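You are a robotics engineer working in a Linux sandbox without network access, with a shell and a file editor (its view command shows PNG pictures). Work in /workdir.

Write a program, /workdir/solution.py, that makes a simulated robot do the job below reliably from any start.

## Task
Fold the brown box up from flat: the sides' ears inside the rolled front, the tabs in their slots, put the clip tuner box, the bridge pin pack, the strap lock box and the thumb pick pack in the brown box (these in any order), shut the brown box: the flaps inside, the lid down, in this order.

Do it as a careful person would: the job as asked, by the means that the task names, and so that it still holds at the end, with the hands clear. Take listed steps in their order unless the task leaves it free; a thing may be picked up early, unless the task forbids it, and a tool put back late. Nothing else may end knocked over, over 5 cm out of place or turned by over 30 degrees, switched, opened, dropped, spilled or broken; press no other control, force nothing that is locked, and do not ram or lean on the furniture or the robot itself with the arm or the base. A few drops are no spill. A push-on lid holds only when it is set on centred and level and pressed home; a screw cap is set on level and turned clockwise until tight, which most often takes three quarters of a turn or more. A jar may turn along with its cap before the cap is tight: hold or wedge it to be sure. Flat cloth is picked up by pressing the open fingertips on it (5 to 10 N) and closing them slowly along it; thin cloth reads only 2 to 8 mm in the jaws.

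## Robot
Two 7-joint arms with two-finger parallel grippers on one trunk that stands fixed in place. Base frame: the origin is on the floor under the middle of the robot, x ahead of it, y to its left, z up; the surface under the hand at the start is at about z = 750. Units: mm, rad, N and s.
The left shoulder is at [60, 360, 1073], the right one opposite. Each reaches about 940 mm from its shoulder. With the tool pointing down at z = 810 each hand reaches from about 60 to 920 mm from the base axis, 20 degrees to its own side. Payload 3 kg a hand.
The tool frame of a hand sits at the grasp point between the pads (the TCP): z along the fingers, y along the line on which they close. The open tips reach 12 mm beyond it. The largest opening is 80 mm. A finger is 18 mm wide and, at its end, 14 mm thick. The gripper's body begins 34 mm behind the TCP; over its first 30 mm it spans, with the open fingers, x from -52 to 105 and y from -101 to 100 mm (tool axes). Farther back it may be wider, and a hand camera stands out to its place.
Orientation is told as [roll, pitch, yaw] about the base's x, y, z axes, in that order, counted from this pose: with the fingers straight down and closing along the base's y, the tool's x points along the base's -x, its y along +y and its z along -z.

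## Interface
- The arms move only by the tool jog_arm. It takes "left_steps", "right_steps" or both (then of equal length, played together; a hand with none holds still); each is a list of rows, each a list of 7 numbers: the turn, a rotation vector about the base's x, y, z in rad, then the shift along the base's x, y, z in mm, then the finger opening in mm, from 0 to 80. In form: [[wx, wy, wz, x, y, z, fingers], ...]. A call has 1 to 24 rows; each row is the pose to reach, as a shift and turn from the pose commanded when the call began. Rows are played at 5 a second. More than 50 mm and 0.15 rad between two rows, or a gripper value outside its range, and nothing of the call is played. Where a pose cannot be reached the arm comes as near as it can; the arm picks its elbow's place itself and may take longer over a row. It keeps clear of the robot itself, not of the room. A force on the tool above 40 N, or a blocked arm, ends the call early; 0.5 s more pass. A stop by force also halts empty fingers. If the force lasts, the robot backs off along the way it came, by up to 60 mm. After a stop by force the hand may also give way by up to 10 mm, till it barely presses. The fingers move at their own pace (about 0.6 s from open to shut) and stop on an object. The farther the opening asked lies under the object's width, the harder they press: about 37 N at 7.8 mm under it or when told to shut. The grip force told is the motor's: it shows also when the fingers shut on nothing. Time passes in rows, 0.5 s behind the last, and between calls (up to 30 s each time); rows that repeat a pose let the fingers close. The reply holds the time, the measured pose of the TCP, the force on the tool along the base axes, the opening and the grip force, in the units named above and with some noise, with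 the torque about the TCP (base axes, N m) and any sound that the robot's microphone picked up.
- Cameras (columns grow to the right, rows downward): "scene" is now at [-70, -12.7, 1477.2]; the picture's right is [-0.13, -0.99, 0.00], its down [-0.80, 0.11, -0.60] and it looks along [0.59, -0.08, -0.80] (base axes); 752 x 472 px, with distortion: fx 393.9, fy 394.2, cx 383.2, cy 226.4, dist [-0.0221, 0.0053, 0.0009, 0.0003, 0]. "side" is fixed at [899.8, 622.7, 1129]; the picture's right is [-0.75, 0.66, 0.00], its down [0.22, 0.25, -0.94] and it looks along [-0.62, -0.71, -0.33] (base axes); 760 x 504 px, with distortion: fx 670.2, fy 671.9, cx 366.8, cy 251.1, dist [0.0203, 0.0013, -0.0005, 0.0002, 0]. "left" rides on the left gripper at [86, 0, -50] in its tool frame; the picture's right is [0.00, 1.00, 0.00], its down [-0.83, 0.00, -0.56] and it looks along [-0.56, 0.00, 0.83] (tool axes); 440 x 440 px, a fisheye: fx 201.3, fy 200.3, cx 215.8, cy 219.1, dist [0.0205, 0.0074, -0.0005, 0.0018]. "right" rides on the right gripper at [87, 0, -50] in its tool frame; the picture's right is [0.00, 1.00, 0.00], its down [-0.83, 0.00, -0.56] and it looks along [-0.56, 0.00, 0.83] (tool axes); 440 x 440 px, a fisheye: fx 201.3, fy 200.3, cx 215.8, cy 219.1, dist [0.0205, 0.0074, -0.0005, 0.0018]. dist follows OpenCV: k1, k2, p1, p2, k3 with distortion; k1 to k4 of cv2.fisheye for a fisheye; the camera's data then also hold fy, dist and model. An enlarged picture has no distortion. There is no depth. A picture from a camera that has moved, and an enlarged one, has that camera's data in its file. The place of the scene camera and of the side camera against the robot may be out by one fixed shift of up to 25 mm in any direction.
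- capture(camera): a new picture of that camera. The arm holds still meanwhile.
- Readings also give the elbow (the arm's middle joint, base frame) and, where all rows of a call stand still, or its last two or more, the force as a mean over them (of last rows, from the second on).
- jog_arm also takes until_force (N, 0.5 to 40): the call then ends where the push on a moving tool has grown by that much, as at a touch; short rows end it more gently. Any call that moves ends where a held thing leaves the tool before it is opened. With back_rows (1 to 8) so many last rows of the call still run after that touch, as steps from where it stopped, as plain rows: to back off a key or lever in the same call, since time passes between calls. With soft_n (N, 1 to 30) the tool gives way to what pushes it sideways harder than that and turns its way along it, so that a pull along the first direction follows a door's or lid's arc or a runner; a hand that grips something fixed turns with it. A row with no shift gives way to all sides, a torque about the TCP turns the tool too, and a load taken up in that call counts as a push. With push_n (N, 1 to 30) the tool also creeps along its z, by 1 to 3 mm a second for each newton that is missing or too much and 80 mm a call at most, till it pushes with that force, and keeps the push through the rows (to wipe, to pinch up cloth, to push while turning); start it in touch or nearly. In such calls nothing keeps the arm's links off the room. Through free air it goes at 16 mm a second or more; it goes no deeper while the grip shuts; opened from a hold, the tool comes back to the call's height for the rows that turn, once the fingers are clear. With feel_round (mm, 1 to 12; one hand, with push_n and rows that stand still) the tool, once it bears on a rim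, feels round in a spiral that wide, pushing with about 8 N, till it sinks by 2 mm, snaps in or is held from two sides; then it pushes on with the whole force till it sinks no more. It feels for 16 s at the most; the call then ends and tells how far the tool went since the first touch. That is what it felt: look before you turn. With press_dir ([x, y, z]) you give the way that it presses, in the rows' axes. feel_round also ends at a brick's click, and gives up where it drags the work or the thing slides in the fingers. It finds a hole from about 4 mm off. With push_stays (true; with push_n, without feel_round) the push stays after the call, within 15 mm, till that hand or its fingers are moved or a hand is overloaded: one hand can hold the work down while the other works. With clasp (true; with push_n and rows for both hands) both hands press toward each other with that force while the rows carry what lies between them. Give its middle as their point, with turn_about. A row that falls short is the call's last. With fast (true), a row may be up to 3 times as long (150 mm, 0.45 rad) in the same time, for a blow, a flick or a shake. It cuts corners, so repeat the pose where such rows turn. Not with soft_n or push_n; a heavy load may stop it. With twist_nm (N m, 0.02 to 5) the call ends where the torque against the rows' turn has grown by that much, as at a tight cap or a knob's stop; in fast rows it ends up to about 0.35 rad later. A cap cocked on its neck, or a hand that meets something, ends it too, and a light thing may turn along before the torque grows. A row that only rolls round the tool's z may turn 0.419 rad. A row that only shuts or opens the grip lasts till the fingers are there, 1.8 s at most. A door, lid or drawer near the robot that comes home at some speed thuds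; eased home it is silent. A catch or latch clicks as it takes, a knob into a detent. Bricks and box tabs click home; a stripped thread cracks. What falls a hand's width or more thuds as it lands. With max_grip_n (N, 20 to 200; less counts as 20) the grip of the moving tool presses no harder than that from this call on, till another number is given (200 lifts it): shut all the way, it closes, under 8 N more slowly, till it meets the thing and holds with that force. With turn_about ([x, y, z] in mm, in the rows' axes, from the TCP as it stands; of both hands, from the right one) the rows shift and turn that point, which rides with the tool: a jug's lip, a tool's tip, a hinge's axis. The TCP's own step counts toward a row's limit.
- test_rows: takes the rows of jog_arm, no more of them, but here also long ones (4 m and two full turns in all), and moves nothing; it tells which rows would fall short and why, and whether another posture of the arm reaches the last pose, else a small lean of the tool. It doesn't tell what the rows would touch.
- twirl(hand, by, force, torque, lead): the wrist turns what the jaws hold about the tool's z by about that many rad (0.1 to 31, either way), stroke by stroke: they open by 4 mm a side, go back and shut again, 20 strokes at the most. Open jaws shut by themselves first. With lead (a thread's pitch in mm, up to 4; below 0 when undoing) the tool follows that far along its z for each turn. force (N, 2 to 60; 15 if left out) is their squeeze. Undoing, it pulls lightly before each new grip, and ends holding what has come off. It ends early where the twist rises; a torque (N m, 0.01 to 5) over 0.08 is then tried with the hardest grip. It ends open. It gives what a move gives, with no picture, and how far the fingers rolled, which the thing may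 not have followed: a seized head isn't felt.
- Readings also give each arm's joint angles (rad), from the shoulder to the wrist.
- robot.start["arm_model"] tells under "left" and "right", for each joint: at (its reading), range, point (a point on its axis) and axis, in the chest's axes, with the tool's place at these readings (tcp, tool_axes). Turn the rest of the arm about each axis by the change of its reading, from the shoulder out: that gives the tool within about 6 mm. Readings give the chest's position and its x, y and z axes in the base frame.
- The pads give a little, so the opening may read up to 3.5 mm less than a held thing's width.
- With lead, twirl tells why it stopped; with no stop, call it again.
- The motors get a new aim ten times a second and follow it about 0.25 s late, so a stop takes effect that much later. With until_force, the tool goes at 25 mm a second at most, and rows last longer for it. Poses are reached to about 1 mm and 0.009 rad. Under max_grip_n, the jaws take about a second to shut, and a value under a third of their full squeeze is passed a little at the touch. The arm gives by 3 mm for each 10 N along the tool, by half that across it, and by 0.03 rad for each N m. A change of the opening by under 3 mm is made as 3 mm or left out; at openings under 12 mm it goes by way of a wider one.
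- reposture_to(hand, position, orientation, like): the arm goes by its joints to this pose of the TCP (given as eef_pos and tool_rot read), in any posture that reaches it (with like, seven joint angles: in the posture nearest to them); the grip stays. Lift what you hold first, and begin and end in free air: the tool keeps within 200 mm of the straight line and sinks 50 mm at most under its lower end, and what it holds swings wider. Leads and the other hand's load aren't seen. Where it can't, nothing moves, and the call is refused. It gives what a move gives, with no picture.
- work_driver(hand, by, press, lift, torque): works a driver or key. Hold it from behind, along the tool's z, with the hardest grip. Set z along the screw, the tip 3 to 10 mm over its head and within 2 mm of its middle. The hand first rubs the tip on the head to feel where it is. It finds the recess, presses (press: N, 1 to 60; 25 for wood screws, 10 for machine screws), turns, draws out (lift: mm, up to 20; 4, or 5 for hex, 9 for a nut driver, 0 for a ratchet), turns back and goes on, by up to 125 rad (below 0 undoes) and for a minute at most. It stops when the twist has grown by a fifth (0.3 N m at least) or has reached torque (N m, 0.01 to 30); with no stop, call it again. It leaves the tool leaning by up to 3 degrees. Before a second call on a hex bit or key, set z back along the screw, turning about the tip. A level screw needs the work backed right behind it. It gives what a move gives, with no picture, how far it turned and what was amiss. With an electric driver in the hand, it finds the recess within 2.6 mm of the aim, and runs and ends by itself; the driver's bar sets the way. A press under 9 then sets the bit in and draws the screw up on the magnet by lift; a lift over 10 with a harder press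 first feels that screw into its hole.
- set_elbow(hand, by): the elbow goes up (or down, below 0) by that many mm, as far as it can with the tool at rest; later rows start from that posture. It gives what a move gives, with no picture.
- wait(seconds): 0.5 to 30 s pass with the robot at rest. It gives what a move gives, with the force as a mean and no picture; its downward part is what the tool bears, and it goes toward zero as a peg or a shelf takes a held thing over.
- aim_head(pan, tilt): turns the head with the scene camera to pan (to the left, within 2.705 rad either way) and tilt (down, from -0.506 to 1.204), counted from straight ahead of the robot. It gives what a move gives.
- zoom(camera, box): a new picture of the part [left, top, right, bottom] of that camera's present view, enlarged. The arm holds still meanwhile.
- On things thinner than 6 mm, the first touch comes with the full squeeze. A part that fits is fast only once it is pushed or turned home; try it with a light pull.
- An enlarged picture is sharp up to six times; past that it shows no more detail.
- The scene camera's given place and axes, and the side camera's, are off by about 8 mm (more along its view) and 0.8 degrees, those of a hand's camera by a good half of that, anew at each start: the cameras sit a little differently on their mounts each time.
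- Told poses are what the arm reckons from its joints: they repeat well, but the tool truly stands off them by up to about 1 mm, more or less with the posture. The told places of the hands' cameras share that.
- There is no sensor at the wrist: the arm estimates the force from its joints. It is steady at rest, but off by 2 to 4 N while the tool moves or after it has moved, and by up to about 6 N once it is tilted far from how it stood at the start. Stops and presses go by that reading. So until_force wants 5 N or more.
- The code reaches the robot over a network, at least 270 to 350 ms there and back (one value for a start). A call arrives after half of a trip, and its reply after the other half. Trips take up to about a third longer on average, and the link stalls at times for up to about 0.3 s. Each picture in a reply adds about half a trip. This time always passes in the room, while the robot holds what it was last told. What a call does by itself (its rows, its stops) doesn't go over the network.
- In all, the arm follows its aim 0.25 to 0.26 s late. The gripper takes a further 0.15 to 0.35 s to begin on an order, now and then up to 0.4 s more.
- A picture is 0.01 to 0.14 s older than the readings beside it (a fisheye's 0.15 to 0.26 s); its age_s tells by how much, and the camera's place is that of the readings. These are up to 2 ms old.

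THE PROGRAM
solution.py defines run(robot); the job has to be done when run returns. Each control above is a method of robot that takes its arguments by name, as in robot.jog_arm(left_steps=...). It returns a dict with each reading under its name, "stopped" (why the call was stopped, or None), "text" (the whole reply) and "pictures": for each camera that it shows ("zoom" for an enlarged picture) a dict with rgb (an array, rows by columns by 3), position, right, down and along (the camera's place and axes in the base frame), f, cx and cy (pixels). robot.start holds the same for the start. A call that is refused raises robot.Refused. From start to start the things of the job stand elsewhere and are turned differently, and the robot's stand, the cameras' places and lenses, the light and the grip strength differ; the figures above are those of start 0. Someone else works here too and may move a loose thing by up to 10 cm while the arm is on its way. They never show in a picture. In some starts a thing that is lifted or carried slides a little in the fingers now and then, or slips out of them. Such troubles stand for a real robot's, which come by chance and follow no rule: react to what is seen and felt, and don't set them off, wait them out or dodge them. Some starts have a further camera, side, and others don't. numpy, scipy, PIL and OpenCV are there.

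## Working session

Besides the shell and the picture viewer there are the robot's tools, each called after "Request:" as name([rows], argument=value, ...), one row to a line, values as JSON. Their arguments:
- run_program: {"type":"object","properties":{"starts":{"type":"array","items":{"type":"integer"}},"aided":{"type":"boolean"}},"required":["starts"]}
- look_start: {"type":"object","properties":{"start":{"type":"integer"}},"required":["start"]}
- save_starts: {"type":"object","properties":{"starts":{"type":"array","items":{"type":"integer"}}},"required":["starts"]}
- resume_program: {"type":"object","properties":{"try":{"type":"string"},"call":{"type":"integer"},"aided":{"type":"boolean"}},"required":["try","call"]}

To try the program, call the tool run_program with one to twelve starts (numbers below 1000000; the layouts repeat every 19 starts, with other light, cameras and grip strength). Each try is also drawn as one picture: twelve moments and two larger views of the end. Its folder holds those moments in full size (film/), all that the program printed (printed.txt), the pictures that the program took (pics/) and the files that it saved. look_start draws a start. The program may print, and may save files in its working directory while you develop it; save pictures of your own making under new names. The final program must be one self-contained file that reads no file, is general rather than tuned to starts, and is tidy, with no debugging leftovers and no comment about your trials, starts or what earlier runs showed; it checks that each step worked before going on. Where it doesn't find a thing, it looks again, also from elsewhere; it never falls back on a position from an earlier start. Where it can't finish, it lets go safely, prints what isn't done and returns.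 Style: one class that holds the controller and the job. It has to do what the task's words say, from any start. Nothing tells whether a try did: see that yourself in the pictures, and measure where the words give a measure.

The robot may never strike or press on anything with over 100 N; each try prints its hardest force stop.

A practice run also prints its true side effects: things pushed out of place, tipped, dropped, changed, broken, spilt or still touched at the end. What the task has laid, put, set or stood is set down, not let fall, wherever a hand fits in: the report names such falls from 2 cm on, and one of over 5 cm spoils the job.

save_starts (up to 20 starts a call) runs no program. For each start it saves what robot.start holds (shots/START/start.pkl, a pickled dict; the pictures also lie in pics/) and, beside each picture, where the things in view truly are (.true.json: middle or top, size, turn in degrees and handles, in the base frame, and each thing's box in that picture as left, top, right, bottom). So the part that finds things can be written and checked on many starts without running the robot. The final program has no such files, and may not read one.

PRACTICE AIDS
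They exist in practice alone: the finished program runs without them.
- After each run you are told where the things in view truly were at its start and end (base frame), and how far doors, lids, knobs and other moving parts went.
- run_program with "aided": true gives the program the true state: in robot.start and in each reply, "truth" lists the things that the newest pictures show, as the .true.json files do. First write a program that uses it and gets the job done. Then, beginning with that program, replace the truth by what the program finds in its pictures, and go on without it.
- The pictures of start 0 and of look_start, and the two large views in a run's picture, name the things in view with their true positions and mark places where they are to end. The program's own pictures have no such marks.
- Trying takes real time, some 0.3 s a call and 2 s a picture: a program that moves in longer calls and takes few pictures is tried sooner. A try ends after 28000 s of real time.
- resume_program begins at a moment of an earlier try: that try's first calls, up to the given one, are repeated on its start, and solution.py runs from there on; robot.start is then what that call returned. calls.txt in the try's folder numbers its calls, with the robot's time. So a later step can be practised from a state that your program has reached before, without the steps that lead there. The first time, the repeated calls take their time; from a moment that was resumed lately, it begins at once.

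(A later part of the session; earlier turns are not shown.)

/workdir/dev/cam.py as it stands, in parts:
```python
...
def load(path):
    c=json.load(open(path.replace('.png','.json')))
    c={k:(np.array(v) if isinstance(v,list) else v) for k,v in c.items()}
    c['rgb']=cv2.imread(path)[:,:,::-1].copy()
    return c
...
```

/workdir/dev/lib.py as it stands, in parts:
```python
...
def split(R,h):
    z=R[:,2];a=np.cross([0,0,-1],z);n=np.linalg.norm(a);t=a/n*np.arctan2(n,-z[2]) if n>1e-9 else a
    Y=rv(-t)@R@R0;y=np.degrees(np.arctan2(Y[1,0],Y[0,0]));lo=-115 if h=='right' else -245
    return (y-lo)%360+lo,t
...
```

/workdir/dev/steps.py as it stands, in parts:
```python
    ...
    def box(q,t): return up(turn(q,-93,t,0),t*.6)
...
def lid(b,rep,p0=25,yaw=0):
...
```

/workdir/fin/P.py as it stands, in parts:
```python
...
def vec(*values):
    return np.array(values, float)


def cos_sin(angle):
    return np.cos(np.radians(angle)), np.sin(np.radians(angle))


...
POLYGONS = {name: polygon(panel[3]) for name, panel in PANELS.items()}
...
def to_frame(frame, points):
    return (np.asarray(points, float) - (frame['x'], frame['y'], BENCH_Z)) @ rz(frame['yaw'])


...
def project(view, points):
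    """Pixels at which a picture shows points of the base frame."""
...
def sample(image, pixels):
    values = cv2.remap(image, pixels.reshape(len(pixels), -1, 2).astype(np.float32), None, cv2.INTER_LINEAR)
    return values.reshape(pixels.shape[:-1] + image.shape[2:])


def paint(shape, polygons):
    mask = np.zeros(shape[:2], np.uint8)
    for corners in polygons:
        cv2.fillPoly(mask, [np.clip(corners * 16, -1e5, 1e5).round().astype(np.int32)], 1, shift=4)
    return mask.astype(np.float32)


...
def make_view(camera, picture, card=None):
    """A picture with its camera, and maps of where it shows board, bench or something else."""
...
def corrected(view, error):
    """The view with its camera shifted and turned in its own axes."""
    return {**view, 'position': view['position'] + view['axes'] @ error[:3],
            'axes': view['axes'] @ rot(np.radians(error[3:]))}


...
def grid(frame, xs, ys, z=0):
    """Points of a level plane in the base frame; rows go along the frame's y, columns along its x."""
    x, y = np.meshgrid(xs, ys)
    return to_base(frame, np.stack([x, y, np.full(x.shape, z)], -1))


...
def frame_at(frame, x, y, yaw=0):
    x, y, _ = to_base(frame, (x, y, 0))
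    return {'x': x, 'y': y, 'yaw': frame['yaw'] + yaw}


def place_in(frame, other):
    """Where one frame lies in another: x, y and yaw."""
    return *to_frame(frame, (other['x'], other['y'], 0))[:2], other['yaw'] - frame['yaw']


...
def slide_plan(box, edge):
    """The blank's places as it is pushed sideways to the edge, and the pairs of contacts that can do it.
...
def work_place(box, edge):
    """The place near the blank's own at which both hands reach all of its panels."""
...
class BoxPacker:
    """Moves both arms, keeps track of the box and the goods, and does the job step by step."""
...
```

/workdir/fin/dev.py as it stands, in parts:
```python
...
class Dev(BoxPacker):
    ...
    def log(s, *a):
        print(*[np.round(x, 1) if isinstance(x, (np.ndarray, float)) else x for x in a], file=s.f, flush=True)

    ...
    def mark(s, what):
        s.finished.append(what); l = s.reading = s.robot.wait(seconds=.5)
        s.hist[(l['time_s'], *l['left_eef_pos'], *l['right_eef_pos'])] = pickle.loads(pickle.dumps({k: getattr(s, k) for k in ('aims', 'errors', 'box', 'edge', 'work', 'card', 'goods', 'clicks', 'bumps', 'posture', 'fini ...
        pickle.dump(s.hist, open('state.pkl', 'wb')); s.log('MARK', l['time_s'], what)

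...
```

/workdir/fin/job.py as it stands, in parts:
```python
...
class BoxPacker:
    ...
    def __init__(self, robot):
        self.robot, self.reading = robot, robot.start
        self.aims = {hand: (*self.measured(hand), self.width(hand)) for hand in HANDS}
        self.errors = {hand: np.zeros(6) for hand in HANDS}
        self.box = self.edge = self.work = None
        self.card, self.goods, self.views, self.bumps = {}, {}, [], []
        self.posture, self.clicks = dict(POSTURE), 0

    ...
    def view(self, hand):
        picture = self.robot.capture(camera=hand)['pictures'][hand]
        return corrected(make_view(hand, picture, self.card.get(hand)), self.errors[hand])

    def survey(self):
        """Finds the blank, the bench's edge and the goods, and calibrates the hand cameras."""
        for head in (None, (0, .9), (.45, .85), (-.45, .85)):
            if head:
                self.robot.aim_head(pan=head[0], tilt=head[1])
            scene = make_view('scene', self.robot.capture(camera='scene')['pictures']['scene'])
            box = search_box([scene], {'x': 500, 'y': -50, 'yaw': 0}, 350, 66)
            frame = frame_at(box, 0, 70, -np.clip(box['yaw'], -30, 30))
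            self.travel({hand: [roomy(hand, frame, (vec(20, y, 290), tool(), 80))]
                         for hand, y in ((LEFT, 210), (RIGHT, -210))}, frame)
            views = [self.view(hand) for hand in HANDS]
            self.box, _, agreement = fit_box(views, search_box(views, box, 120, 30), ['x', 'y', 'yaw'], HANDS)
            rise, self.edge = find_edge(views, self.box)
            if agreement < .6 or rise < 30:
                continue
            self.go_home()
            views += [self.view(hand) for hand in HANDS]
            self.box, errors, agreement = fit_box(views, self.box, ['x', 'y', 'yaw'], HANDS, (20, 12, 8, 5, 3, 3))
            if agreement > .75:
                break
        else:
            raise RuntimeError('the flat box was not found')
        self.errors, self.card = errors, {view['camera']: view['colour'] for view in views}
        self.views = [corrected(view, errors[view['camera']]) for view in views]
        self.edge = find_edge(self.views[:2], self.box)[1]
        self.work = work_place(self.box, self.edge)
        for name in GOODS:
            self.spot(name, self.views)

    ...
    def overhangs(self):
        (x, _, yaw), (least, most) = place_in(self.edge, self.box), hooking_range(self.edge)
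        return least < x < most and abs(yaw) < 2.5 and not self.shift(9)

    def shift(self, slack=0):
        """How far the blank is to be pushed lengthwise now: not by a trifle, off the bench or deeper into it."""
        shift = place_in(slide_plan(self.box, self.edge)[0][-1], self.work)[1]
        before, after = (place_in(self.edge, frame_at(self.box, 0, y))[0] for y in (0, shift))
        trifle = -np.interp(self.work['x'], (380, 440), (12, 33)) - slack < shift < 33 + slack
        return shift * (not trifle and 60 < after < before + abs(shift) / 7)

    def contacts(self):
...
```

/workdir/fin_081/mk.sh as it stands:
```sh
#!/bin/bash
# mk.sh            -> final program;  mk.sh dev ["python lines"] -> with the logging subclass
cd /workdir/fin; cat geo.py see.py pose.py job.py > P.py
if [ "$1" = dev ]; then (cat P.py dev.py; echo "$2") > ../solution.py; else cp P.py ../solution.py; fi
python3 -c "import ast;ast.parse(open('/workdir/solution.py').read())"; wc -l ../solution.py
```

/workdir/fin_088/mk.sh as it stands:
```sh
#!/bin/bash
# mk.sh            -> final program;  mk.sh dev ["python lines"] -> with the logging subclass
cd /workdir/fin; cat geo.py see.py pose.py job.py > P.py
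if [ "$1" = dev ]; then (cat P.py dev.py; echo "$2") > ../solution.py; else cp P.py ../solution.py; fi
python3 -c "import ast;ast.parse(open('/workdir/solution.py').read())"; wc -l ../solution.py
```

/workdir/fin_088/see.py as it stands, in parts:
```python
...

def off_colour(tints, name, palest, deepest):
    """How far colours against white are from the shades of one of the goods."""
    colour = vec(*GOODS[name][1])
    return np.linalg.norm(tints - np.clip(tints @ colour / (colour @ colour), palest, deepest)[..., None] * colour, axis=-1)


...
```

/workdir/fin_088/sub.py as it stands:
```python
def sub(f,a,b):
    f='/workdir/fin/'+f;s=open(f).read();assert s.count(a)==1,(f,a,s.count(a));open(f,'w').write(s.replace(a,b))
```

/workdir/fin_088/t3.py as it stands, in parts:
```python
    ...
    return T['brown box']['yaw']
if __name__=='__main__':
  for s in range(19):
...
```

View /tmp/v.png

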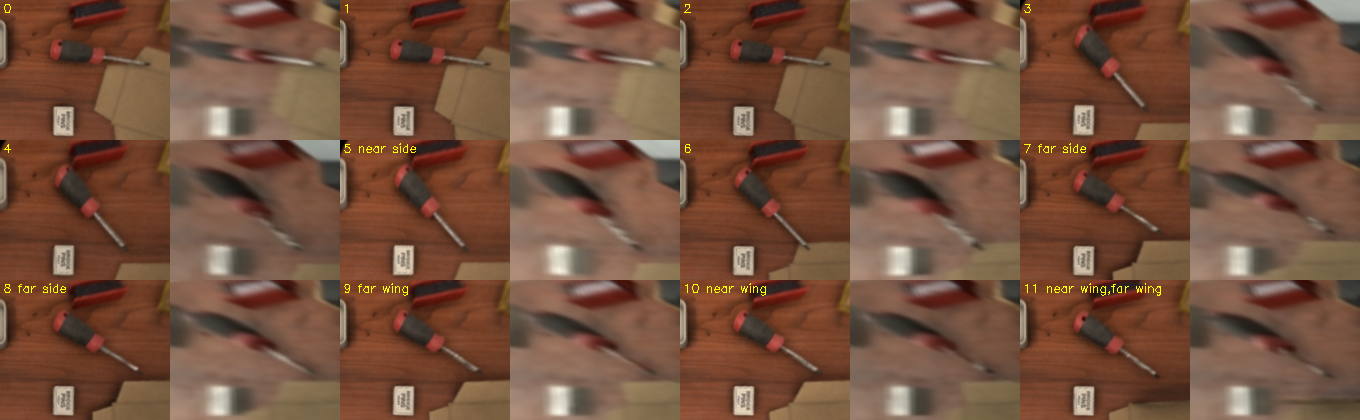

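```bash
cd /workdir/fin; python3 - <<'E'
import json,glob,numpy as np
from P import *
for s in range(19):
    T={}
    for f in glob.glob(f'/workdir/shots/{s}/**/*.true.json',recursive=True):
        d=json.load(open(f)); d=d if isinstance(d,list) else d.get('things',d)
        for t in d: T[t['name']]=t
    b=T['brown box']; box={'x':b['centre'][0],'y':b['centre'][1],'yaw':b['yaw']}
    o=[s,{k:round(v) for k,v in box.items()}]
    t=T.get('cross screwdriver')
    if t:
        c=vec(*t['centre']); tip=c+97*vec(*cos_sin(t['yaw']),0); o+=['sd',t['centre'],t['yaw'],'tip',np.round(to_frame(box,tip)[:2])]
    print(*o)
print(T['cross screwdriver'])
E
grep -h "cross screw" /workdir/runs/*/printed.txt | head -2; ls /workdir/runs | grep -E "start(2|11|13|21|30|32)$" | tr '\n' ' '
```

```text
0 {'x': 470, 'y': -182, 'yaw': 3} sd [645.0, 120.0, 765.0] -97.0 tip [174. 197.]
1 {'x': 479, 'y': -80, 'yaw': -3} sd [695.0, 220.0, 765.0] -97.0 tip [193. 214.]
2 {'x': 486, 'y': -74, 'yaw': -16}
3 {'x': 463, 'y': -100, 'yaw': 7} sd [645.0, 220.0, 765.0] -97.0 tip [196. 201.]
4 {'x': 405, 'y': -122, 'yaw': -8} sd [595.0, 170.0, 765.0] -97.0 tip [149. 219.]
5 {'x': 330, 'y': 4, 'yaw': -17} sd [545.0, 320.0, 765.0] -97.0 tip [130. 270.]
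6 {'x': 448, 'y': -22, 'yaw': 26} sd [645.0, 270.0, 765.0] -97.0 tip [252.  95.]
7 {'x': 380, 'y': -32, 'yaw': 13} sd [595.0, 270.0, 765.0] -97.0 tip [244. 155.]
8 {'x': 485, 'y': -165, 'yaw': 6} sd [695.0, 170.0, 765.0] -97.0 tip [222. 217.]
9 {'x': 602, 'y': -53, 'yaw': -11}
10 {'x': 371, 'y': -71, 'yaw': 18} sd [545.0, 270.0, 765.0] -97.0 tip [230. 183.]
11 {'x': 483, 'y': -132, 'yaw': -11} sd [645.0, 220.0, 765.0] -97.0 tip [ 99. 280.]
12 {'x': 420, 'y': -62, 'yaw': 22} sd [595.0, 270.0, 765.0] -97.0 tip [240. 157.]
13 {'x': 484, 'y': -3, 'yaw': -16} sd [645.0, 270.0, 765.0] -97.0 tip [ 95. 211.]
14 {'x': 407, 'y': -157, 'yaw': 22} sd [595.0, 170.0, 765.0] -97.0 tip [250. 148.]
15 {'x': 527, 'y': -47, 'yaw': 13} sd [695.0, 270.0, 765.0] -97.0 tip [202. 180.]
16 {'x': 571, 'y': -3, 'yaw': -35}
17 {'x': 345, 'y': 21, 'yaw': -21} sd [545.0, 320.0, 765.0] -97.0 tip [103. 257.]
18 {'x': 390, 'y': -227, 'yaw': -6} sd [595.0, 120.0, 765.0] -97.0 tip [166. 270.]
{'name': 'cross screwdriver', 'centre': [595.0, 120.0, 765.0], 'size': [204.0, 34.0, 31.0], 'yaw': -97.0, 'tilt': 0, 'foot_top_z': [750.0, 781.0], 'handles': [[602.0, 176.0, 765.0]], 'box': [200, 151, 310, 179]}
063_start2 067_start2 071_start2 072_start2 080_start13 081_start11 088_start21 088_start32 
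```

```bash
cd /workdir/fin; python3 - <<'E'
import pickle,numpy as np,glob,re
for d in sorted(glob.glob('/workdir/runs/0[6-8]*')):
    s=int(d.split('start')[1])
    if s%19 not in (2,11,13,17,9,16,5): continue
    try: Ls=pickle.load(open(d+'/looks.pkl','rb'))
    except Exception: continue
    o=[];last=None
    for i,L in enumerate(Ls):
        t=L.get('T',{}).get('cross screwdriver')
        if t:
            k=(int(t['centre'][0]),int(t['centre'][1]),int(t['yaw']))
            if k!=last: o.append((i,','.join(L['expected'])[:12],k)); last=k
    print(d[-12:],s%19,len(Ls),o, re.findall(r'contacts (.*)',open(d+'/log.txt').read()))
E
```

```text
/063_start17 17 6 [(0, '', (545, 320, -97))] []
s/063_start2 2 18 [(0, '', (645, 270, -97)), (3, '', (596, 306, -167)), (6, 'far side', (675, 238, -84))] []
/067_start17 17 20 [(0, '', (545, 320, -97)), (2, '', (544, 320, -98))] ['(120.7, 280) (131.8, -115)', '(120.7, 280) (-133.3, -70)']
s/067_start2 2 24 [(0, '', (645, 270, -97)), (3, '', (610, 288, -145)), (6, '', (610, 287, -144)), (7, 'far side', (627, 268, -114)), (19, '', (628, 268, -113)), (20, '', (629, 267, -113)), (21, '', (629, 267, -112)), (22, '', (630, 267, -111))] ['(120.7, 280) (80.8, -162)']
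s/067_start5 5 7 [(0, '', (545, 320, -97))] ['(120.7, 280) (131.8, -115)']
/071_start16 16 8 [(0, '', (930, 89, -142))] ['(71.3, 336) (80.8, -162)']
/071_start17 17 8 [(0, '', (545, 320, -97))] ['(120.7, 280) (131.8, -115)', '(120.7, 280) (-133.3, -70)']
s/071_start2 2 8 [(0, '', (645, 270, -97)), (4, '', (611, 286, -138))] ['(120.7, 235) (80.8, -162)']
s/071_start5 5 8 [(0, '', (545, 320, -97))] ['(120.7, 280) (131.8, -115)', '(120.7, 280) (-133.3, -70)']
/072_start16 16 19 [(0, '', (930, 89, -142))] ['(71.3, 336) (80.8, -162)']
/072_start17 17 27 [(0, '', (545, 320, -97))] ['(120.7, 280) (131.8, -115)', '(120.7, 280) (-133.3, -70)', '(120.7, 280) (-133.3, -70)']
s/072_start2 2 24 [(0, '', (645, 270, -97)), (3, '', (610, 286, -138)), (5, '', (612, 285, -136)), (6, 'far side', (628, 271, -115))] ['(120.7, 235) (80.8, -162)']
s/072_start5 5 28 [(0, '', (545, 320, -97))] ['(120.7, 280) (131.8, -115)', '(120.7, 280) (-133.3, -70)']
/080_start13 13 24 [(0, '', (645, 270, -97)), (2, '', (621, 280, -136)), (4, '', (623, 279, -134)), (5, 'far side', (630, 273, -118))] ['(120.7, 192) (80.8, -162)']
/080_start35 16 25 [(0, '', (930, 88, -142))] ['(71.3, 336) (80.8, -162)']
s/080_start9 9 8 [(0, '', (795, 220, -97))] ['(71.3, 336) (80.8, -162)']
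/081_start11 11 23 [(0, '', (645, 220, -97)), (2, '', (627, 225, -116)), (9, 'near wing,fa', (622, 227, -114))] ['(120.7, 235) (80.8, -162)']
s/081_start9 9 25 [(0, '', (795, 220, -97))] ['(71.3, 336) (80.8, -162)']
/088_start21 2 26 [(0, '', (645, 270, -97)), (3, '', (612, 285, -136)), (6, '', (613, 284, -135)), (7, 'far side', (625, 274, -120)), (11, 'near wing,fa', (619, 276, -124))] ['(120.7, 235) (80.8, -162)']
/088_start32 13 25 [(0, '', (645, 270, -97)), (4, '', (621, 278, -133)), (6, '', (624, 276, -130)), (7, 'far side', (630, 272, -118))] ['(120.7, 192) (80.8, -162)']
/088_start35 16 23 [(0, '', (930, 88, -142))] ['(71.3, 336) (80.8, -162)']
/088_start36 17 27 [(0, '', (545, 320, -97))] ['(120.7, 280) (131.8, -115)', '(120.7, 280) (-133.3, 10)']
s/088_start9 9 22 [(0, '', (795, 220, -97))] ['(71.3, 336) (80.8, -162)']
```

```bash
cd /workdir/fin; ls /workdir/runs/088_start21/pics | head -14; cat /workdir/runs/088_start21/pics/$(ls /workdir/runs/088_start21/pics | grep json | sed -n 3p); cat t7.py; ls /workdir/runs | grep -E "^0(7[0-9]|8[0-8])" | tr '\n' ' '; df -h /workdir | tail -1
```

```text
000_left.json
000_left.png
000_right.json
000_right.png
000_scene.json
000_scene.png
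000_side.json
000_side.png
001_scene.json
001_scene.png
004_left.json
004_left.png
005_right.json
005_right.png
{"position": [-69.1, 1.0, 1477.1], "right": [0.0104, -0.9999, 0.0], "down": [-0.8031, -0.0084, -0.5958], "along": [0.5958, 0.0062, -0.8031], "f": 402.1, "cx": 383.2, "cy": 226.4, "fy": 402.4, "dist": [-0.0221, 0.0053, 0.0009, 0.0003, 0], "model": "radial", "age_s": 0.024}import pickle,cv2,numpy as np,P,glob,json
from P import *
def views(l): return [corrected(make_view(c,{**p,'rgb':cv2.imdecode(p['rgb'],1)},l['card'][c]),l['errors'][c]) for c,p in l['pics']]
ims=[]
for d,i in (('067_start2',2),('067_start6',0),('067_start10',2),('067_start17',2),('067_start5',2),('067_start1',0)):
    l=pickle.load(open(f'/workdir/runs/{d}/looks.pkl','rb'))[i];V=views(l);b=l['box'];print(d)
    for h in HANDS:
        o=[]
        for c in CONTACTS[h]:
            spot=frame_at(b,*beside_blank(h,c,8,0)[0][:2]);g=grid(spot,np.arange(-20,21,2),np.arange(-14,15,2))
            o.append(f'{c[1]}:'+'/'.join('%.2f'%sample(v['wood']+v['card'],project(v,g)).clip(0,1).mean() for v in V))
        print('  ',*o)
    g=grid(b,np.arange(-200,260,1.),np.arange(420,-300,-1.));v=V[0];im=np.vstack([sample(V[0]['rgb'],project(V[0],g[:340])),sample(V[1]['rgb'],project(V[1],g[340:]))]).astype(np.uint8)
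    for h in HANDS:
        for c in CONTACTS[h]:
            x,y=beside_blank(h,c,8,0)[0][:2];cv2.rectangle(im,(int(x+200-9),int(420-y-15)),(int(x+200+9),int(420-y+15)),(0,255,255),1)
    ims.append(cv2.resize(im[:,120:,::-1],None,fx=.68,fy=.68,interpolation=cv2.INTER_AREA))
cv2.imwrite('/tmp/v.png',np.hstack(ims))
070_start5 071_start10 071_start16 071_start17 071_start2 071_start5 071_start6 072_start10 072_start16 072_start17 072_start2 072_start5 072_start6 073_start6 074_start6 075_start6 076_start6 077_start6 078_start6 079_start6 080_start12 080_start13 080_start14 080_start18 080_start35 080_start4 080_start7 080_start9 081_start0 081_start11 081_start12 081_start14 081_start15 081_start18 081_start3 081_start7 081_start8 081_start9 082_start8 083_start8 084_start8 085_start8 086_start8 087_start8 088_start10 088_start15 088_start21 088_start23 088_start32 088_start35 088_start36 088_start6 088_start8 088_start9 /dev/vda        252G  4.2G   77G   6% /
```

```bash
cd /workdir/fin; cat > t9.py <<'E'
"""replays the survey of earlier runs offline -> /tmp/surveys.pkl"""
import pickle,cv2,numpy as np,glob,json,sys,os
from P import *
def load(f):
    p=json.load(open(f)); p['rgb']=cv2.imread(f[:-4]+'png')[:,:,::-1].copy(); return p
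class R:
    Refused=KeyError
    def __init__(s,d): s.fs=[f for f in sorted(glob.glob(f'/workdir/runs/{d}/pics/*.json')) if not os.path.basename(f).startswith('000')]
    def capture(s,camera):
        f=next(f for f in s.fs if camera in os.path.basename(f)); s.fs.remove(f); return {'pictures':{camera:load(f)}}
def survey(d):
    j=BoxPacker.__new__(BoxPacker); j.robot=R(d); j.errors={h:np.zeros(6) for h in HANDS}; j.card={}; j.goods={}; j.bumps=[]; j.clicks=0
    j.travel=lambda *a:None; j.go_home=lambda:None; j.survey(); return j
if __name__=='__main__':
    out={}
    for d in sys.argv[1:]:
        j=survey(d); out[d]=dict(box=j.box,edge=j.edge,work=j.work,errors=j.errors,card=j.card,goods=j.goods); print(d,{k:round(v) for k,v in j.box.items()},flush=True)
    pickle.dump(out,open('surveys.pkl','wb'))
E
./mk.sh >/dev/null; python3 t9.py 081_start0 067_start1 088_start21 072_start2 067_start2 081_start3 088_start23 072_start5 088_start6 081_start7 088_start8 088_start9 088_start10 081_start11 081_start12 088_start32 080_start13 081_start14 088_start15 088_start35 088_start36 072_start17 081_start18
cat > t10.py <<'E'
from t9 import *
S=pickle.load(open('surveys.pkl','rb')); ims=[]
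def views(d):
    r=R(d); s=S[d]
    return [corrected(make_view(h,r.capture(h)['pictures'][h],s['card'][h]),s['errors'][h]) for h in HANDS*2]
if __name__=='__main__':
  for d,s in S.items():
    V=views(d); g=grid(s['box'],np.arange(-140,140,2.),np.arange(370,-210,-2.),3)
    shape=paint(g.shape,[(p[:,:2]-(-140,370))*(.5,-.5) for p in POLYGONS.values()])
    o=[sample(v['other'],project(v,g)) for v in V]
    im=np.dstack([shape*.3+o[2]*.7,o[0],np.minimum(o[0],o[2])*shape])
    im=(im*255).astype(np.uint8).copy(); cv2.putText(im,d[4:].replace('start',''),(2,280),0,.5,(255,255,255),1); ims.append(im)
  while len(ims)%8: ims.append(ims[0]*0)
  cv2.imwrite('/tmp/v.png',cv2.resize(np.vstack([np.hstack(ims[i:i+8]) for i in range(0,len(ims),8)]),None,fx=1.25,fy=1.25))
E
python3 t10.py
```

```text
081_start0 {'x': 471, 'y': -182, 'yaw': 3}
067_start1 {'x': 480, 'y': -80, 'yaw': -3}
088_start21 {'x': 487, 'y': -73, 'yaw': -16}
072_start2 {'x': 485, 'y': -73, 'yaw': -16}
067_start2 {'x': 485, 'y': -73, 'yaw': -16}
081_start3 {'x': 464, 'y': -99, 'yaw': 7}
088_start23 {'x': 405, 'y': -121, 'yaw': -7}
072_start5 {'x': 331, 'y': 5, 'yaw': -16}
088_start6 {'x': 448, 'y': -21, 'yaw': 26}
081_start7 {'x': 380, 'y': -31, 'yaw': 13}
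088_start8 {'x': 485, 'y': -165, 'yaw': 6}
088_start9 {'x': 603, 'y': -53, 'yaw': -11}
088_start10 {'x': 372, 'y': -72, 'yaw': 18}
081_start11 {'x': 482, 'y': -132, 'yaw': -11}
081_start12 {'x': 420, 'y': -62, 'yaw': 22}
088_start32 {'x': 484, 'y': -3, 'yaw': -16}
080_start13 {'x': 485, 'y': -3, 'yaw': -16}
081_start14 {'x': 407, 'y': -155, 'yaw': 22}
088_start15 {'x': 528, 'y': -47, 'yaw': 13}
088_start35 {'x': 570, 'y': -3, 'yaw': -35}
088_start36 {'x': 347, 'y': 22, 'yaw': -20}
072_start17 {'x': 346, 'y': 21, 'yaw': -20}
081_start18 {'x': 390, 'y': -225, 'yaw': -6}
```

View /tmp/v.png

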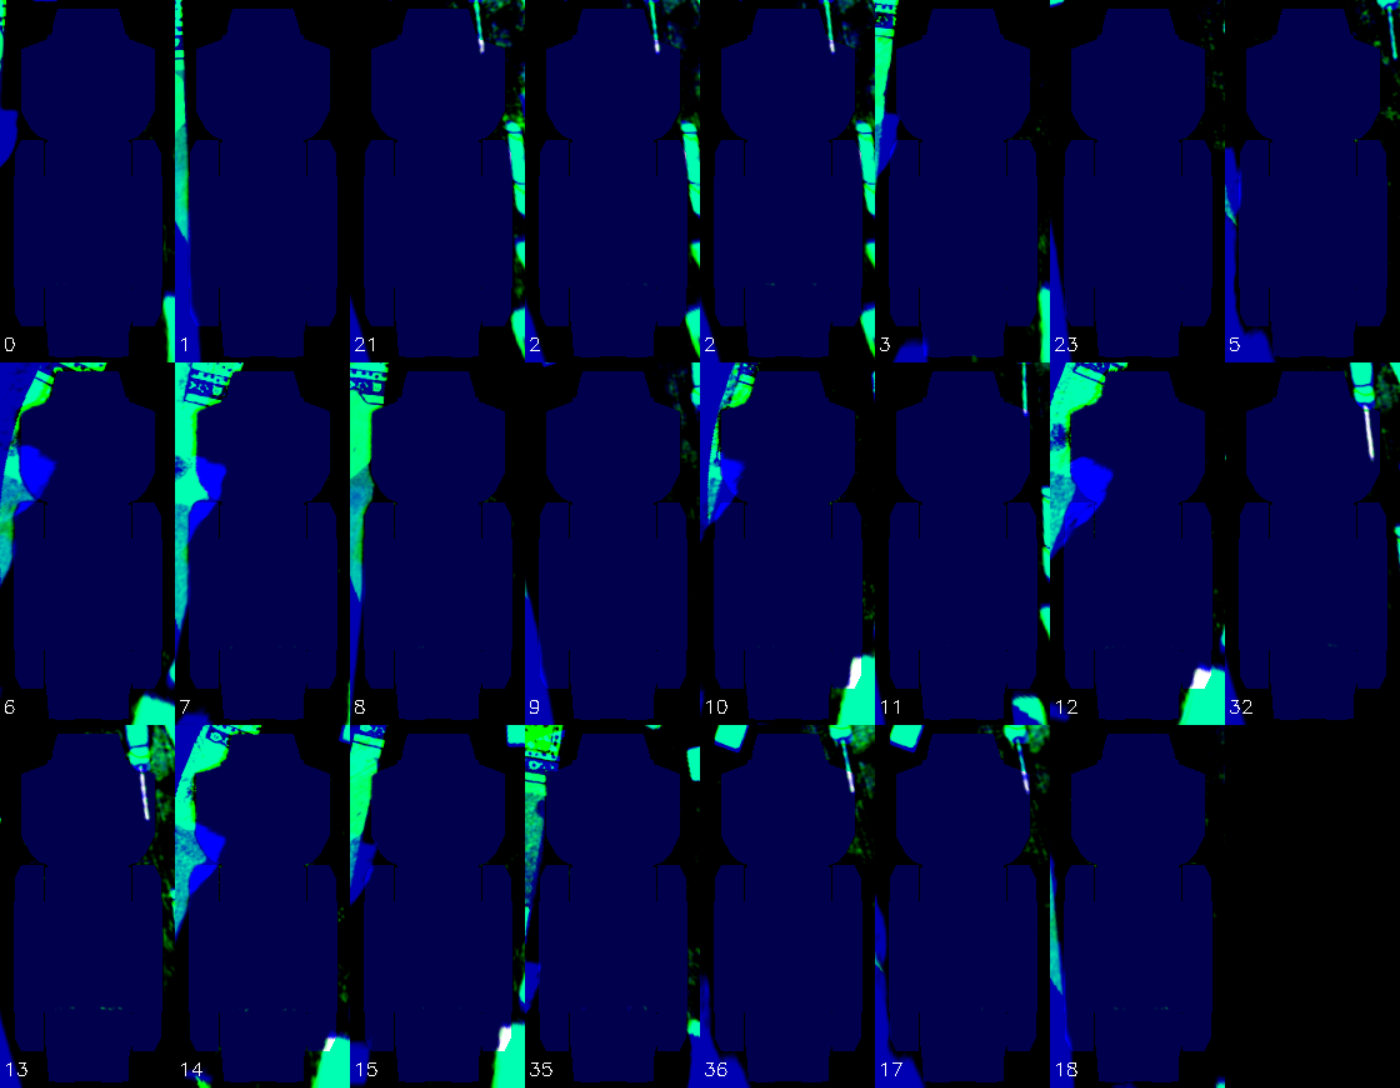

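```bash
cd /workdir/fin; cat > /tmp/e5.py <<'E'
from sub import sub
sub('see.py', '''def off_colour(tints''', '''def room_behind(box, points):
    """How far the lid's end of the flat blank can advance before it is under each point; below 0 where it is already."""
    x, y, _ = to_frame(box, points).T
    return y - np.interp(abs(x), (47, 59, 64, 107, 108), (360, 319, 312, 296, -1e3))


def lying_on(views, box):
    """Points at which all views show a thing other than cloth on the far half of the blank's lid."""
    points = grid(box, np.arange(0, 108, 2), np.arange(180, 360, 2), 3)
    points = points[np.min([sample(view['other'] - view['cloth'], project(view, points)) for view in views], 0) > .5]
    return points[room_behind(box, points) < 0]


def off_colour(tints''')
sub('job.py', """        self.work = work_place(self.box, self.edge)
""", """        self.work, self.overlying = work_place(self.box, self.edge), lying_on(self.views[::2], self.box)
""")
sub('job.py', "self.box = self.edge = self.work = None", "self.box = self.edge = self.work = self.overlying = None")
sub('job.py', '''        """How far the blank is to be pushed lengthwise now: not by a trifle, off the bench or deeper into it."""
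''', '''        """How far the blank is to be pushed lengthwise now.

        It is drawn out from under things first; else it goes toward its place, but not by a trifle, off the bench
        or deeper into it.
        """
''')
sub('job.py', """        return shift * (not trifle and 60 < after < before + abs(shift) / 7)
""", """        shift *= not trifle and 60 < after < before + abs(shift) / 7
        room = min(room_behind(self.box, self.overlying), default=1e3)
        return min(shift, room - 15) if -120 < room < 0 else shift * (shift < room)
""")
sub('dev.py', "'clicks', 'bumps',", "'clicks', 'bumps', 'overlying',")
E
PYTHONPATH=. python3 /tmp/e5.py; ./mk.sh; cat > t11.py <<'E'
from t10 import *
for d,s in S.items():
    V=views(d); p=lying_on(V[::2],s['box']); j=BoxPacker.__new__(BoxPacker); j.__dict__.update(s); j.overlying=p
    o=[]
    for i in range(5):
        if j.overhangs(): break
        sh=j.shift()
        if sh: j.box=frame_at(j.box,0,sh); o.append(f'along{sh:.0f}')
        else: j.box=slide_plan(j.box,j.edge)[0][-1]; o.append('side')
        o.append('(%.0f,%.0f)'%(place_in(j.edge,j.box)[0],j.box['y']))
    print(d,len(p),round(min(room_behind(s['box'],p),default=999)),*o,'work y',round(s['work']['y']))
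E
python3 t11.py
```

```text
1490 ../solution.py
081_start0 0 999 along70 (149,-112) side (90,-114) work y -114
067_start1 0 999 side (90,-79) work y -79
088_start21 32 -20 along-35 (160,-107) side (90,-96) work y -62
072_start2 23 -20 along-35 (161,-106) side (90,-96) work y -61
067_start2 23 -20 along-35 (161,-106) side (90,-96) work y -61
081_start3 0 999 side (90,-102) work y -102
088_start23 0 999 along40 (144,-82) side (90,-78) work y -78
072_start5 0 999 along-50 (101,-43) side (96,-42) work y -43
088_start6 0 999 side (90,-31) work y -31
081_start7 0 999 side (90,-34) work y -34
088_start8 0 999 along60 (113,-105) side (90,-107) work y -107
088_start9 0 999 side (90,-49) work y -49
088_start10 0 999 side (94,-81) work y -51
081_start11 8 -7 along-22 (164,-153) side (90,-147) work y -105
081_start12 0 999 side (90,-74) work y -74
088_start32 123 -81 along-96 (140,-95) side (90,-88) along96 (90,8) work y 8
080_start13 97 -81 along-96 (142,-95) side (90,-87) along96 (90,9) work y 8
081_start14 0 999 along90 (108,-72) side (90,-76) work y -76
088_start15 0 999 side (90,-55) work y -55
088_start35 0 999 side (90,28) along-80 (90,-29) work y -36
088_start36 50 -33 along-70 (106,-44) side (95,-42) work y -42
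072_start17 32 -30 along-70 (106,-44) side (95,-43) work y -43
081_start18 0 999 along140 (138,-86) side (90,-83) work y -84
```

```bash
cd /workdir/fin; cat > /tmp/e6.py <<'E'
from sub import sub
sub('job.py', """        self.work, self.overlying = work_place(self.box, self.edge), lying_on(self.views[::2], self.box)
""", """        self.overlying = lying_on(self.views[::2], self.box)
        self.work = work_place(frame_at(self.box, 0, min([0, *room_behind(self.box, self.overlying)])), self.edge)
""")
sub('job.py', "room - 15", "room - 25")
E
PYTHONPATH=. python3 /tmp/e6.py; ./mk.sh; sed -i "s/j.overlying=p$/j.overlying=p; j.work=s['work']=work_place(frame_at(j.box,0,min([0,*room_behind(j.box,p)])),j.edge)/" t11.py; python3 t11.py | grep -v " 0 999"; ./mk.sh dev
```

```text
1491 ../solution.py
088_start21 32 -20 along-45 (158,-116) side (90,-106) work y -82
072_start2 23 -20 along-45 (158,-116) side (90,-106) work y -81
067_start2 23 -20 along-45 (158,-116) side (90,-106) work y -81
081_start11 8 -7 along-32 (162,-163) side (90,-157) along45 (90,-112) work y -112
088_start32 123 -81 along-106 (137,-105) side (90,-98) work y -73
080_start13 97 -81 along-106 (139,-105) side (90,-97) work y -73
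088_start36 50 -33 along-73 (105,-47) side (95,-45) work y -45
072_start17 32 -30 along-70 (106,-44) side (95,-42) work y -43
1665 ../solution.py
```

Request:
run_program(starts=[40,51,35,23,15,36,30,28,27,43], aided=true)

```text
start 40: the program ran to its end; ended at 822 s after 391 calls; force stops 0; side effects: none; picture: runs/095_start40/film.png
truly, at the start (base frame, mm): brown box middle [486.0, -74.0, 751.0], turned -16.0 degrees; clip tuner box middle [390.0, -339.0, 759.0], turned -106.0 degrees; brown box inside top [486.0, -72.0, 753.0], turned -16.0 degrees; bridge pin pack middle [518.0, 341.0, 758.0], turned -59.0 degrees; strap lock box middle [580.0, -267.0, 759.0], turned -88.0 degrees; thumb pick pack middle [374.0, 267.0, 758.0], turned -127.0 degrees; brown box right lid wing middle [632.0, 125.0, 751.0], turned to 0.0 degrees (shut 90.0, open 0.0); felt polishing block middle [730.0, 120.0, 763.0], turned -18.0 degrees; brown box lid middle [550.0, 145.0, 751.0], turned to -0.0 degrees (shut 90.0, open 0.0); cross screwdriver middle [645.0, 270.0, 765.0], turned -97.0 degrees; brown box lid flap middle [580.0, 248.0, 751.0], turned to 0.0 degrees (shut 90.0, open 0.0); largest hex key middle [727.0, 280.0, 765.0], turned to -0.0 degrees (shut 0.0, open 180.0); felt oiling block middle [712.0, 30.0, 763.0], turned 18.0 degrees; second hex key middle [733.0, 286.0, 765.0], turned to -0.0 degrees (shut 0.0, open 180.0); brown box right front ear middle [543.0, -213.0, 751.0], turned to -0.0 degrees (shut 90.0, open 0.0); brown box inner wall middle [437.0, -240.0, 751.0], turned to -0.0 degrees (shut 90.0, open 0.0)
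truly, at the end (base frame, mm): brown box middle [462.0, -111.0, 751.0], turned 0.0 degrees; clip tuner box middle [436.0, -142.0, 762.0], turned -180.0 degrees; brown box inside top [462.0, -109.0, 753.0], turned 0.0 degrees; bridge pin pack middle [499.0, -140.0, 761.0], turned -90.0 degrees; strap lock box middle [483.0, -71.0, 762.0], turned -180.0 degrees; thumb pick pack middle [428.0, -75.0, 761.0], turned -90.0 degrees; brown box wall top middle [462.0, -200.0, 802.0], turned to 85.7 degrees (shut 90.0, open 0.0); brown box right front ear middle [501.0, -200.0, 777.0], turned to 89.6 degrees (shut 90.0, open 0.0); brown box front wall middle [462.0, -203.0, 777.0], turned to 89.4 degrees (shut 90.0, open 0.0); brown box lid flap middle [462.0, -192.0, 780.0], turned to 87.9 degrees (shut 90.0, open 0.0); brown box inner wall middle [462.0, -196.0, 777.0], turned to 93.4 degrees (shut 90.0, open 0.0); brown box left front ear middle [422.0, -199.0, 777.0], turned to 89.6 degrees (shut 90.0, open 0.0); cross screwdriver middle [651.0, 270.0, 765.0], turned -91.0 degrees; brown box lid middle [462.0, -105.0, 801.0], turned to 92.0 degrees (shut 90.0, open 0.0); brown box right lid wing middle [526.0, -108.0, 781.0], turned to 90.0 degrees (shut 90.0, open 0.0); brown box right side middle [531.0, -111.0, 777.0], turned to 89.7 degrees (shut 90.0, open 0.0)
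truly, parts that move: brown box right lid wing turns from 90 (shut) to 0 (open) degrees: 0 at the start, -0.1 to 170.1 on the way, 90 at the end; brown box lid turns from 90 (shut) to 0 (open) degrees: -0 at the start, -2.2 to 92 on the way, 92 at the end; brown box lid flap turns from 90 (shut) to 0 (open) degrees: 0 at the start, 0 to 117.6 on the way, 87.9 at the end; largest hex key turns from 0 (shut) to 180 (open) degrees: -0 at the start, -0 to -0 on the way, -0 at the end; second hex key turns from 0 (shut) to 180 (open) degrees: -0 at the start, -0 to -0 on the way, -0 at the end; brown box right front ear turns from 90 (shut) to 0 (open) degrees: -0 at the start, -50 to 90.1 on the way, 89.6 at the end; brown box inner wall turns from 90 (shut) to 0 (open) degrees: -0 at the start, -0 to 106 on the way, 93.4 at the end; brown box left lid wing turns from 90 (shut) to 0 (open) degrees: 0 at the start, 0 to 160.3 on the way, 87.8 at the end
Trouble while trying to pack the bridge pin pack: the bridge pin pack is not between the fingers

start 51: the program ran to its end; ended at 974 s after 461 calls; force stops 0; side effects: none; picture: runs/095_start51/film.png
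truly, at the start (base frame, mm): brown box middle [484.0, -3.0, 751.0], turned -16.0 degrees; clip tuner box middle [422.0, -278.0, 759.0], turned -117.0 degrees; brown box inside top [484.0, -1.0, 753.0], turned -16.0 degrees; bridge pin pack middle [376.0, 395.0, 758.0], turned -102.0 degrees; strap lock box middle [545.0, -337.0, 759.0], turned -34.0 degrees; thumb pick pack middle [379.0, 244.0, 758.0], turned -132.0 degrees; brown box lid middle [547.0, 216.0, 751.0], turned to 0.0 degrees (shut 90.0, open 0.0); brown box left lid wing middle [467.0, 243.0, 751.0], turned to 0.0 degrees (shut 90.0, open 0.0); brown box back wall middle [516.0, 109.0, 751.0], turned to -0.0 degrees (shut 90.0, open 0.0); brown box right lid wing middle [629.0, 196.0, 751.0], turned to -0.0 degrees (shut 90.0, open 0.0); brown box left back ear middle [426.0, 135.0, 751.0], turned to 0.0 degrees (shut 90.0, open 0.0); cross screwdriver middle [645.0, 270.0, 765.0], turned -97.0 degrees; brown box lid flap middle [577.0, 319.0, 751.0], turned to 0.0 degrees (shut 90.0, open 0.0); brown box right back ear middle [606.0, 83.0, 751.0], turned to 0.0 degrees (shut 90.0, open 0.0); microfibre cloth middle [737.0, -252.0, 753.0], its own corners [[602.0, -140.0, 753.0], [623.0, -378.0, 754.0], [864.0, -359.0, 753.0], [843.0, -121.0, 753.0]], 100% lying open; brown box right front ear middle [541.0, -142.0, 751.0], turned to 0.0 degrees (shut 90.0, open 0.0)
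truly, at the end (base frame, mm): brown box middle [463.0, -105.0, 751.0], turned 0.0 degrees; clip tuner box middle [438.0, -136.0, 762.0], turned 180.0 degrees; brown box inside top [463.0, -104.0, 753.0], turned 0.0 degrees; bridge pin pack middle [498.0, -132.0, 761.0], turned -90.0 degrees; strap lock box middle [486.0, -64.0, 762.0], turned 0.0 degrees; thumb pick pack middle [429.0, -67.0, 761.0], turned -89.0 degrees; brown box wall top middle [463.0, -194.0, 802.0], turned to 86.9 degrees (shut 90.0, open 0.0); brown box right front ear middle [502.0, -194.0, 777.0], turned to 89.6 degrees (shut 90.0, open 0.0); brown box front wall middle [463.0, -197.0, 777.0], turned to 89.4 degrees (shut 90.0, open 0.0); brown box inner wall middle [463.0, -190.0, 777.0], turned to 92.3 degrees (shut 90.0, open 0.0); brown box lid flap middle [463.0, -186.0, 774.0], turned to 85.8 degrees (shut 90.0, open 0.0); brown box left front ear middle [423.0, -194.0, 777.0], turned to 89.6 degrees (shut 90.0, open 0.0); cross screwdriver middle [645.0, 270.0, 765.0], turned -97.0 degrees; brown box lid middle [463.0, -99.0, 798.0], turned to 94.0 degrees (shut 90.0, open 0.0); brown box right side middle [532.0, -105.0, 777.0], turned to 89.7 degrees (shut 90.0, open 0.0); brown box right lid wing middle [527.0, -101.0, 778.0], turned to 89.8 degrees (shut 90.0, open 0.0)
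truly, parts that move: brown box lid turns from 90 (shut) to 0 (open) degrees: 0 at the start, -1.9 to 94 on the way, 94 at the end; brown box left lid wing turns from 90 (shut) to 0 (open) degrees: 0 at the start, -0.1 to 170.7 on the way, 92 at the end; brown box back wall turns from 90 (shut) to 0 (open) degrees: -0 at the start, -0 to 90.5 on the way, 88.1 at the end; brown box right lid wing turns from 90 (shut) to 0 (open) degrees: -0 at the start, -0.1 to 169 on the way, 89.8 at the end; brown box left back ear turns from 90 (shut) to 0 (open) degrees: 0 at the start, -57.9 to 172 on the way, 92.2 at the end; brown box lid flap turns from 90 (shut) to 0 (open) degrees: 0 at the start, 0 to 116.6 on the way, 85.8 at the end; brown box right back ear turns from 90 (shut) to 0 (open) degrees: 0 at the start, -52.9 to 90.8 on the way, 90.1 at the end; brown box right front ear turns from 90 (shut) to 0 (open) degrees: 0 at the start, -52.9 to 90 on the way, 89.6 at the end
Trouble while trying to clear the way: the clip tuner box is not between the fingers
Trouble while trying to clear the way: the thumb pick pack has moved
Trouble while trying to clear the way: the thumb pick pack has moved
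Trouble while trying to bring the blank to the bench's edge: a finger came down on something

start 35: the program ran to its end; ended at 859 s after 370 calls; force stops 0; side effects: none; picture: runs/095_start35/film.png
truly, at the start (base frame, mm): brown box middle [571.0, -3.0, 751.0], turned -35.0 degrees; clip tuner box middle [318.0, -154.0, 759.0], turned -103.0 degrees; brown box inside top [572.0, -2.0, 753.0], turned -35.0 degrees; bridge pin pack middle [843.0, 287.0, 758.0], turned 110.0 degrees; strap lock box middle [451.0, -298.0, 759.0], turned -110.0 degrees; thumb pick pack middle [867.0, 167.0, 758.0], turned -116.0 degrees; microfibre cloth middle [626.0, -345.0, 753.0], its own corners [[610.0, -171.0, 753.0], [456.0, -354.0, 754.0], [640.0, -511.0, 753.0], [793.0, -328.0, 753.0]], 100% lying open; brown box right front ear middle [580.0, -154.0, 751.0], turned to -0.0 degrees (shut 90.0, open 0.0); marker pen middle [725.0, -103.0, 759.0], turned -144.0 degrees; brown box left lid wing middle [636.0, 234.0, 751.0], turned to 0.0 degrees (shut 90.0, open 0.0); brown box left back ear middle [561.0, 146.0, 751.0], turned to 0.0 degrees (shut 90.0, open 0.0); brown box inner wall middle [471.0, -145.0, 751.0], turned to 0.0 degrees (shut 90.0, open 0.0); brown box wall top middle [487.0, -122.0, 751.0], turned to -0.0 degrees (shut 90.0, open 0.0); brown box front wall middle [504.0, -99.0, 751.0], turned to -0.0 degrees (shut 90.0, open 0.0); brown box right side middle [648.0, -58.0, 751.0], turned to -0.0 degrees (shut 90.0, open 0.0); felt oiling block middle [808.0, -129.0, 763.0], turned -27.0 degrees
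truly, at the end (base frame, mm): brown box middle [475.0, -41.0, 751.0], turned -44.0 degrees; clip tuner box middle [437.0, -49.0, 762.0], turned 136.0 degrees; brown box inside top [476.0, -40.0, 753.0], turned -44.0 degrees; bridge pin pack middle [483.0, -86.0, 761.0], turned 46.0 degrees; strap lock box middle [523.0, -28.0, 762.0], turned 135.0 degrees; thumb pick pack middle [476.0, 7.0, 761.0], turned -134.0 degrees; brown box wall top middle [414.0, -105.0, 802.0], turned to 86.2 degrees (shut 90.0, open 0.0); brown box right front ear middle [443.0, -133.0, 777.0], turned to 89.6 degrees (shut 90.0, open 0.0); brown box front wall middle [412.0, -108.0, 777.0], turned to 89.4 degrees (shut 90.0, open 0.0); brown box inner wall middle [416.0, -103.0, 777.0], turned to 93.0 degrees (shut 90.0, open 0.0); brown box lid flap middle [419.0, -99.0, 774.0], turned to 85.6 degrees (shut 90.0, open 0.0); brown box left front ear middle [385.0, -78.0, 777.0], turned to 89.6 degrees (shut 90.0, open 0.0); brown box lid middle [479.0, -36.0, 798.0], turned to 94.2 degrees (shut 90.0, open 0.0); brown box right side middle [525.0, -89.0, 777.0], turned to 89.6 degrees (shut 90.0, open 0.0); brown box right lid wing middle [524.0, -83.0, 778.0], turned to 89.9 degrees (shut 90.0, open 0.0); cross screwdriver middle [930.0, 88.0, 765.0], turned -142.0 degrees
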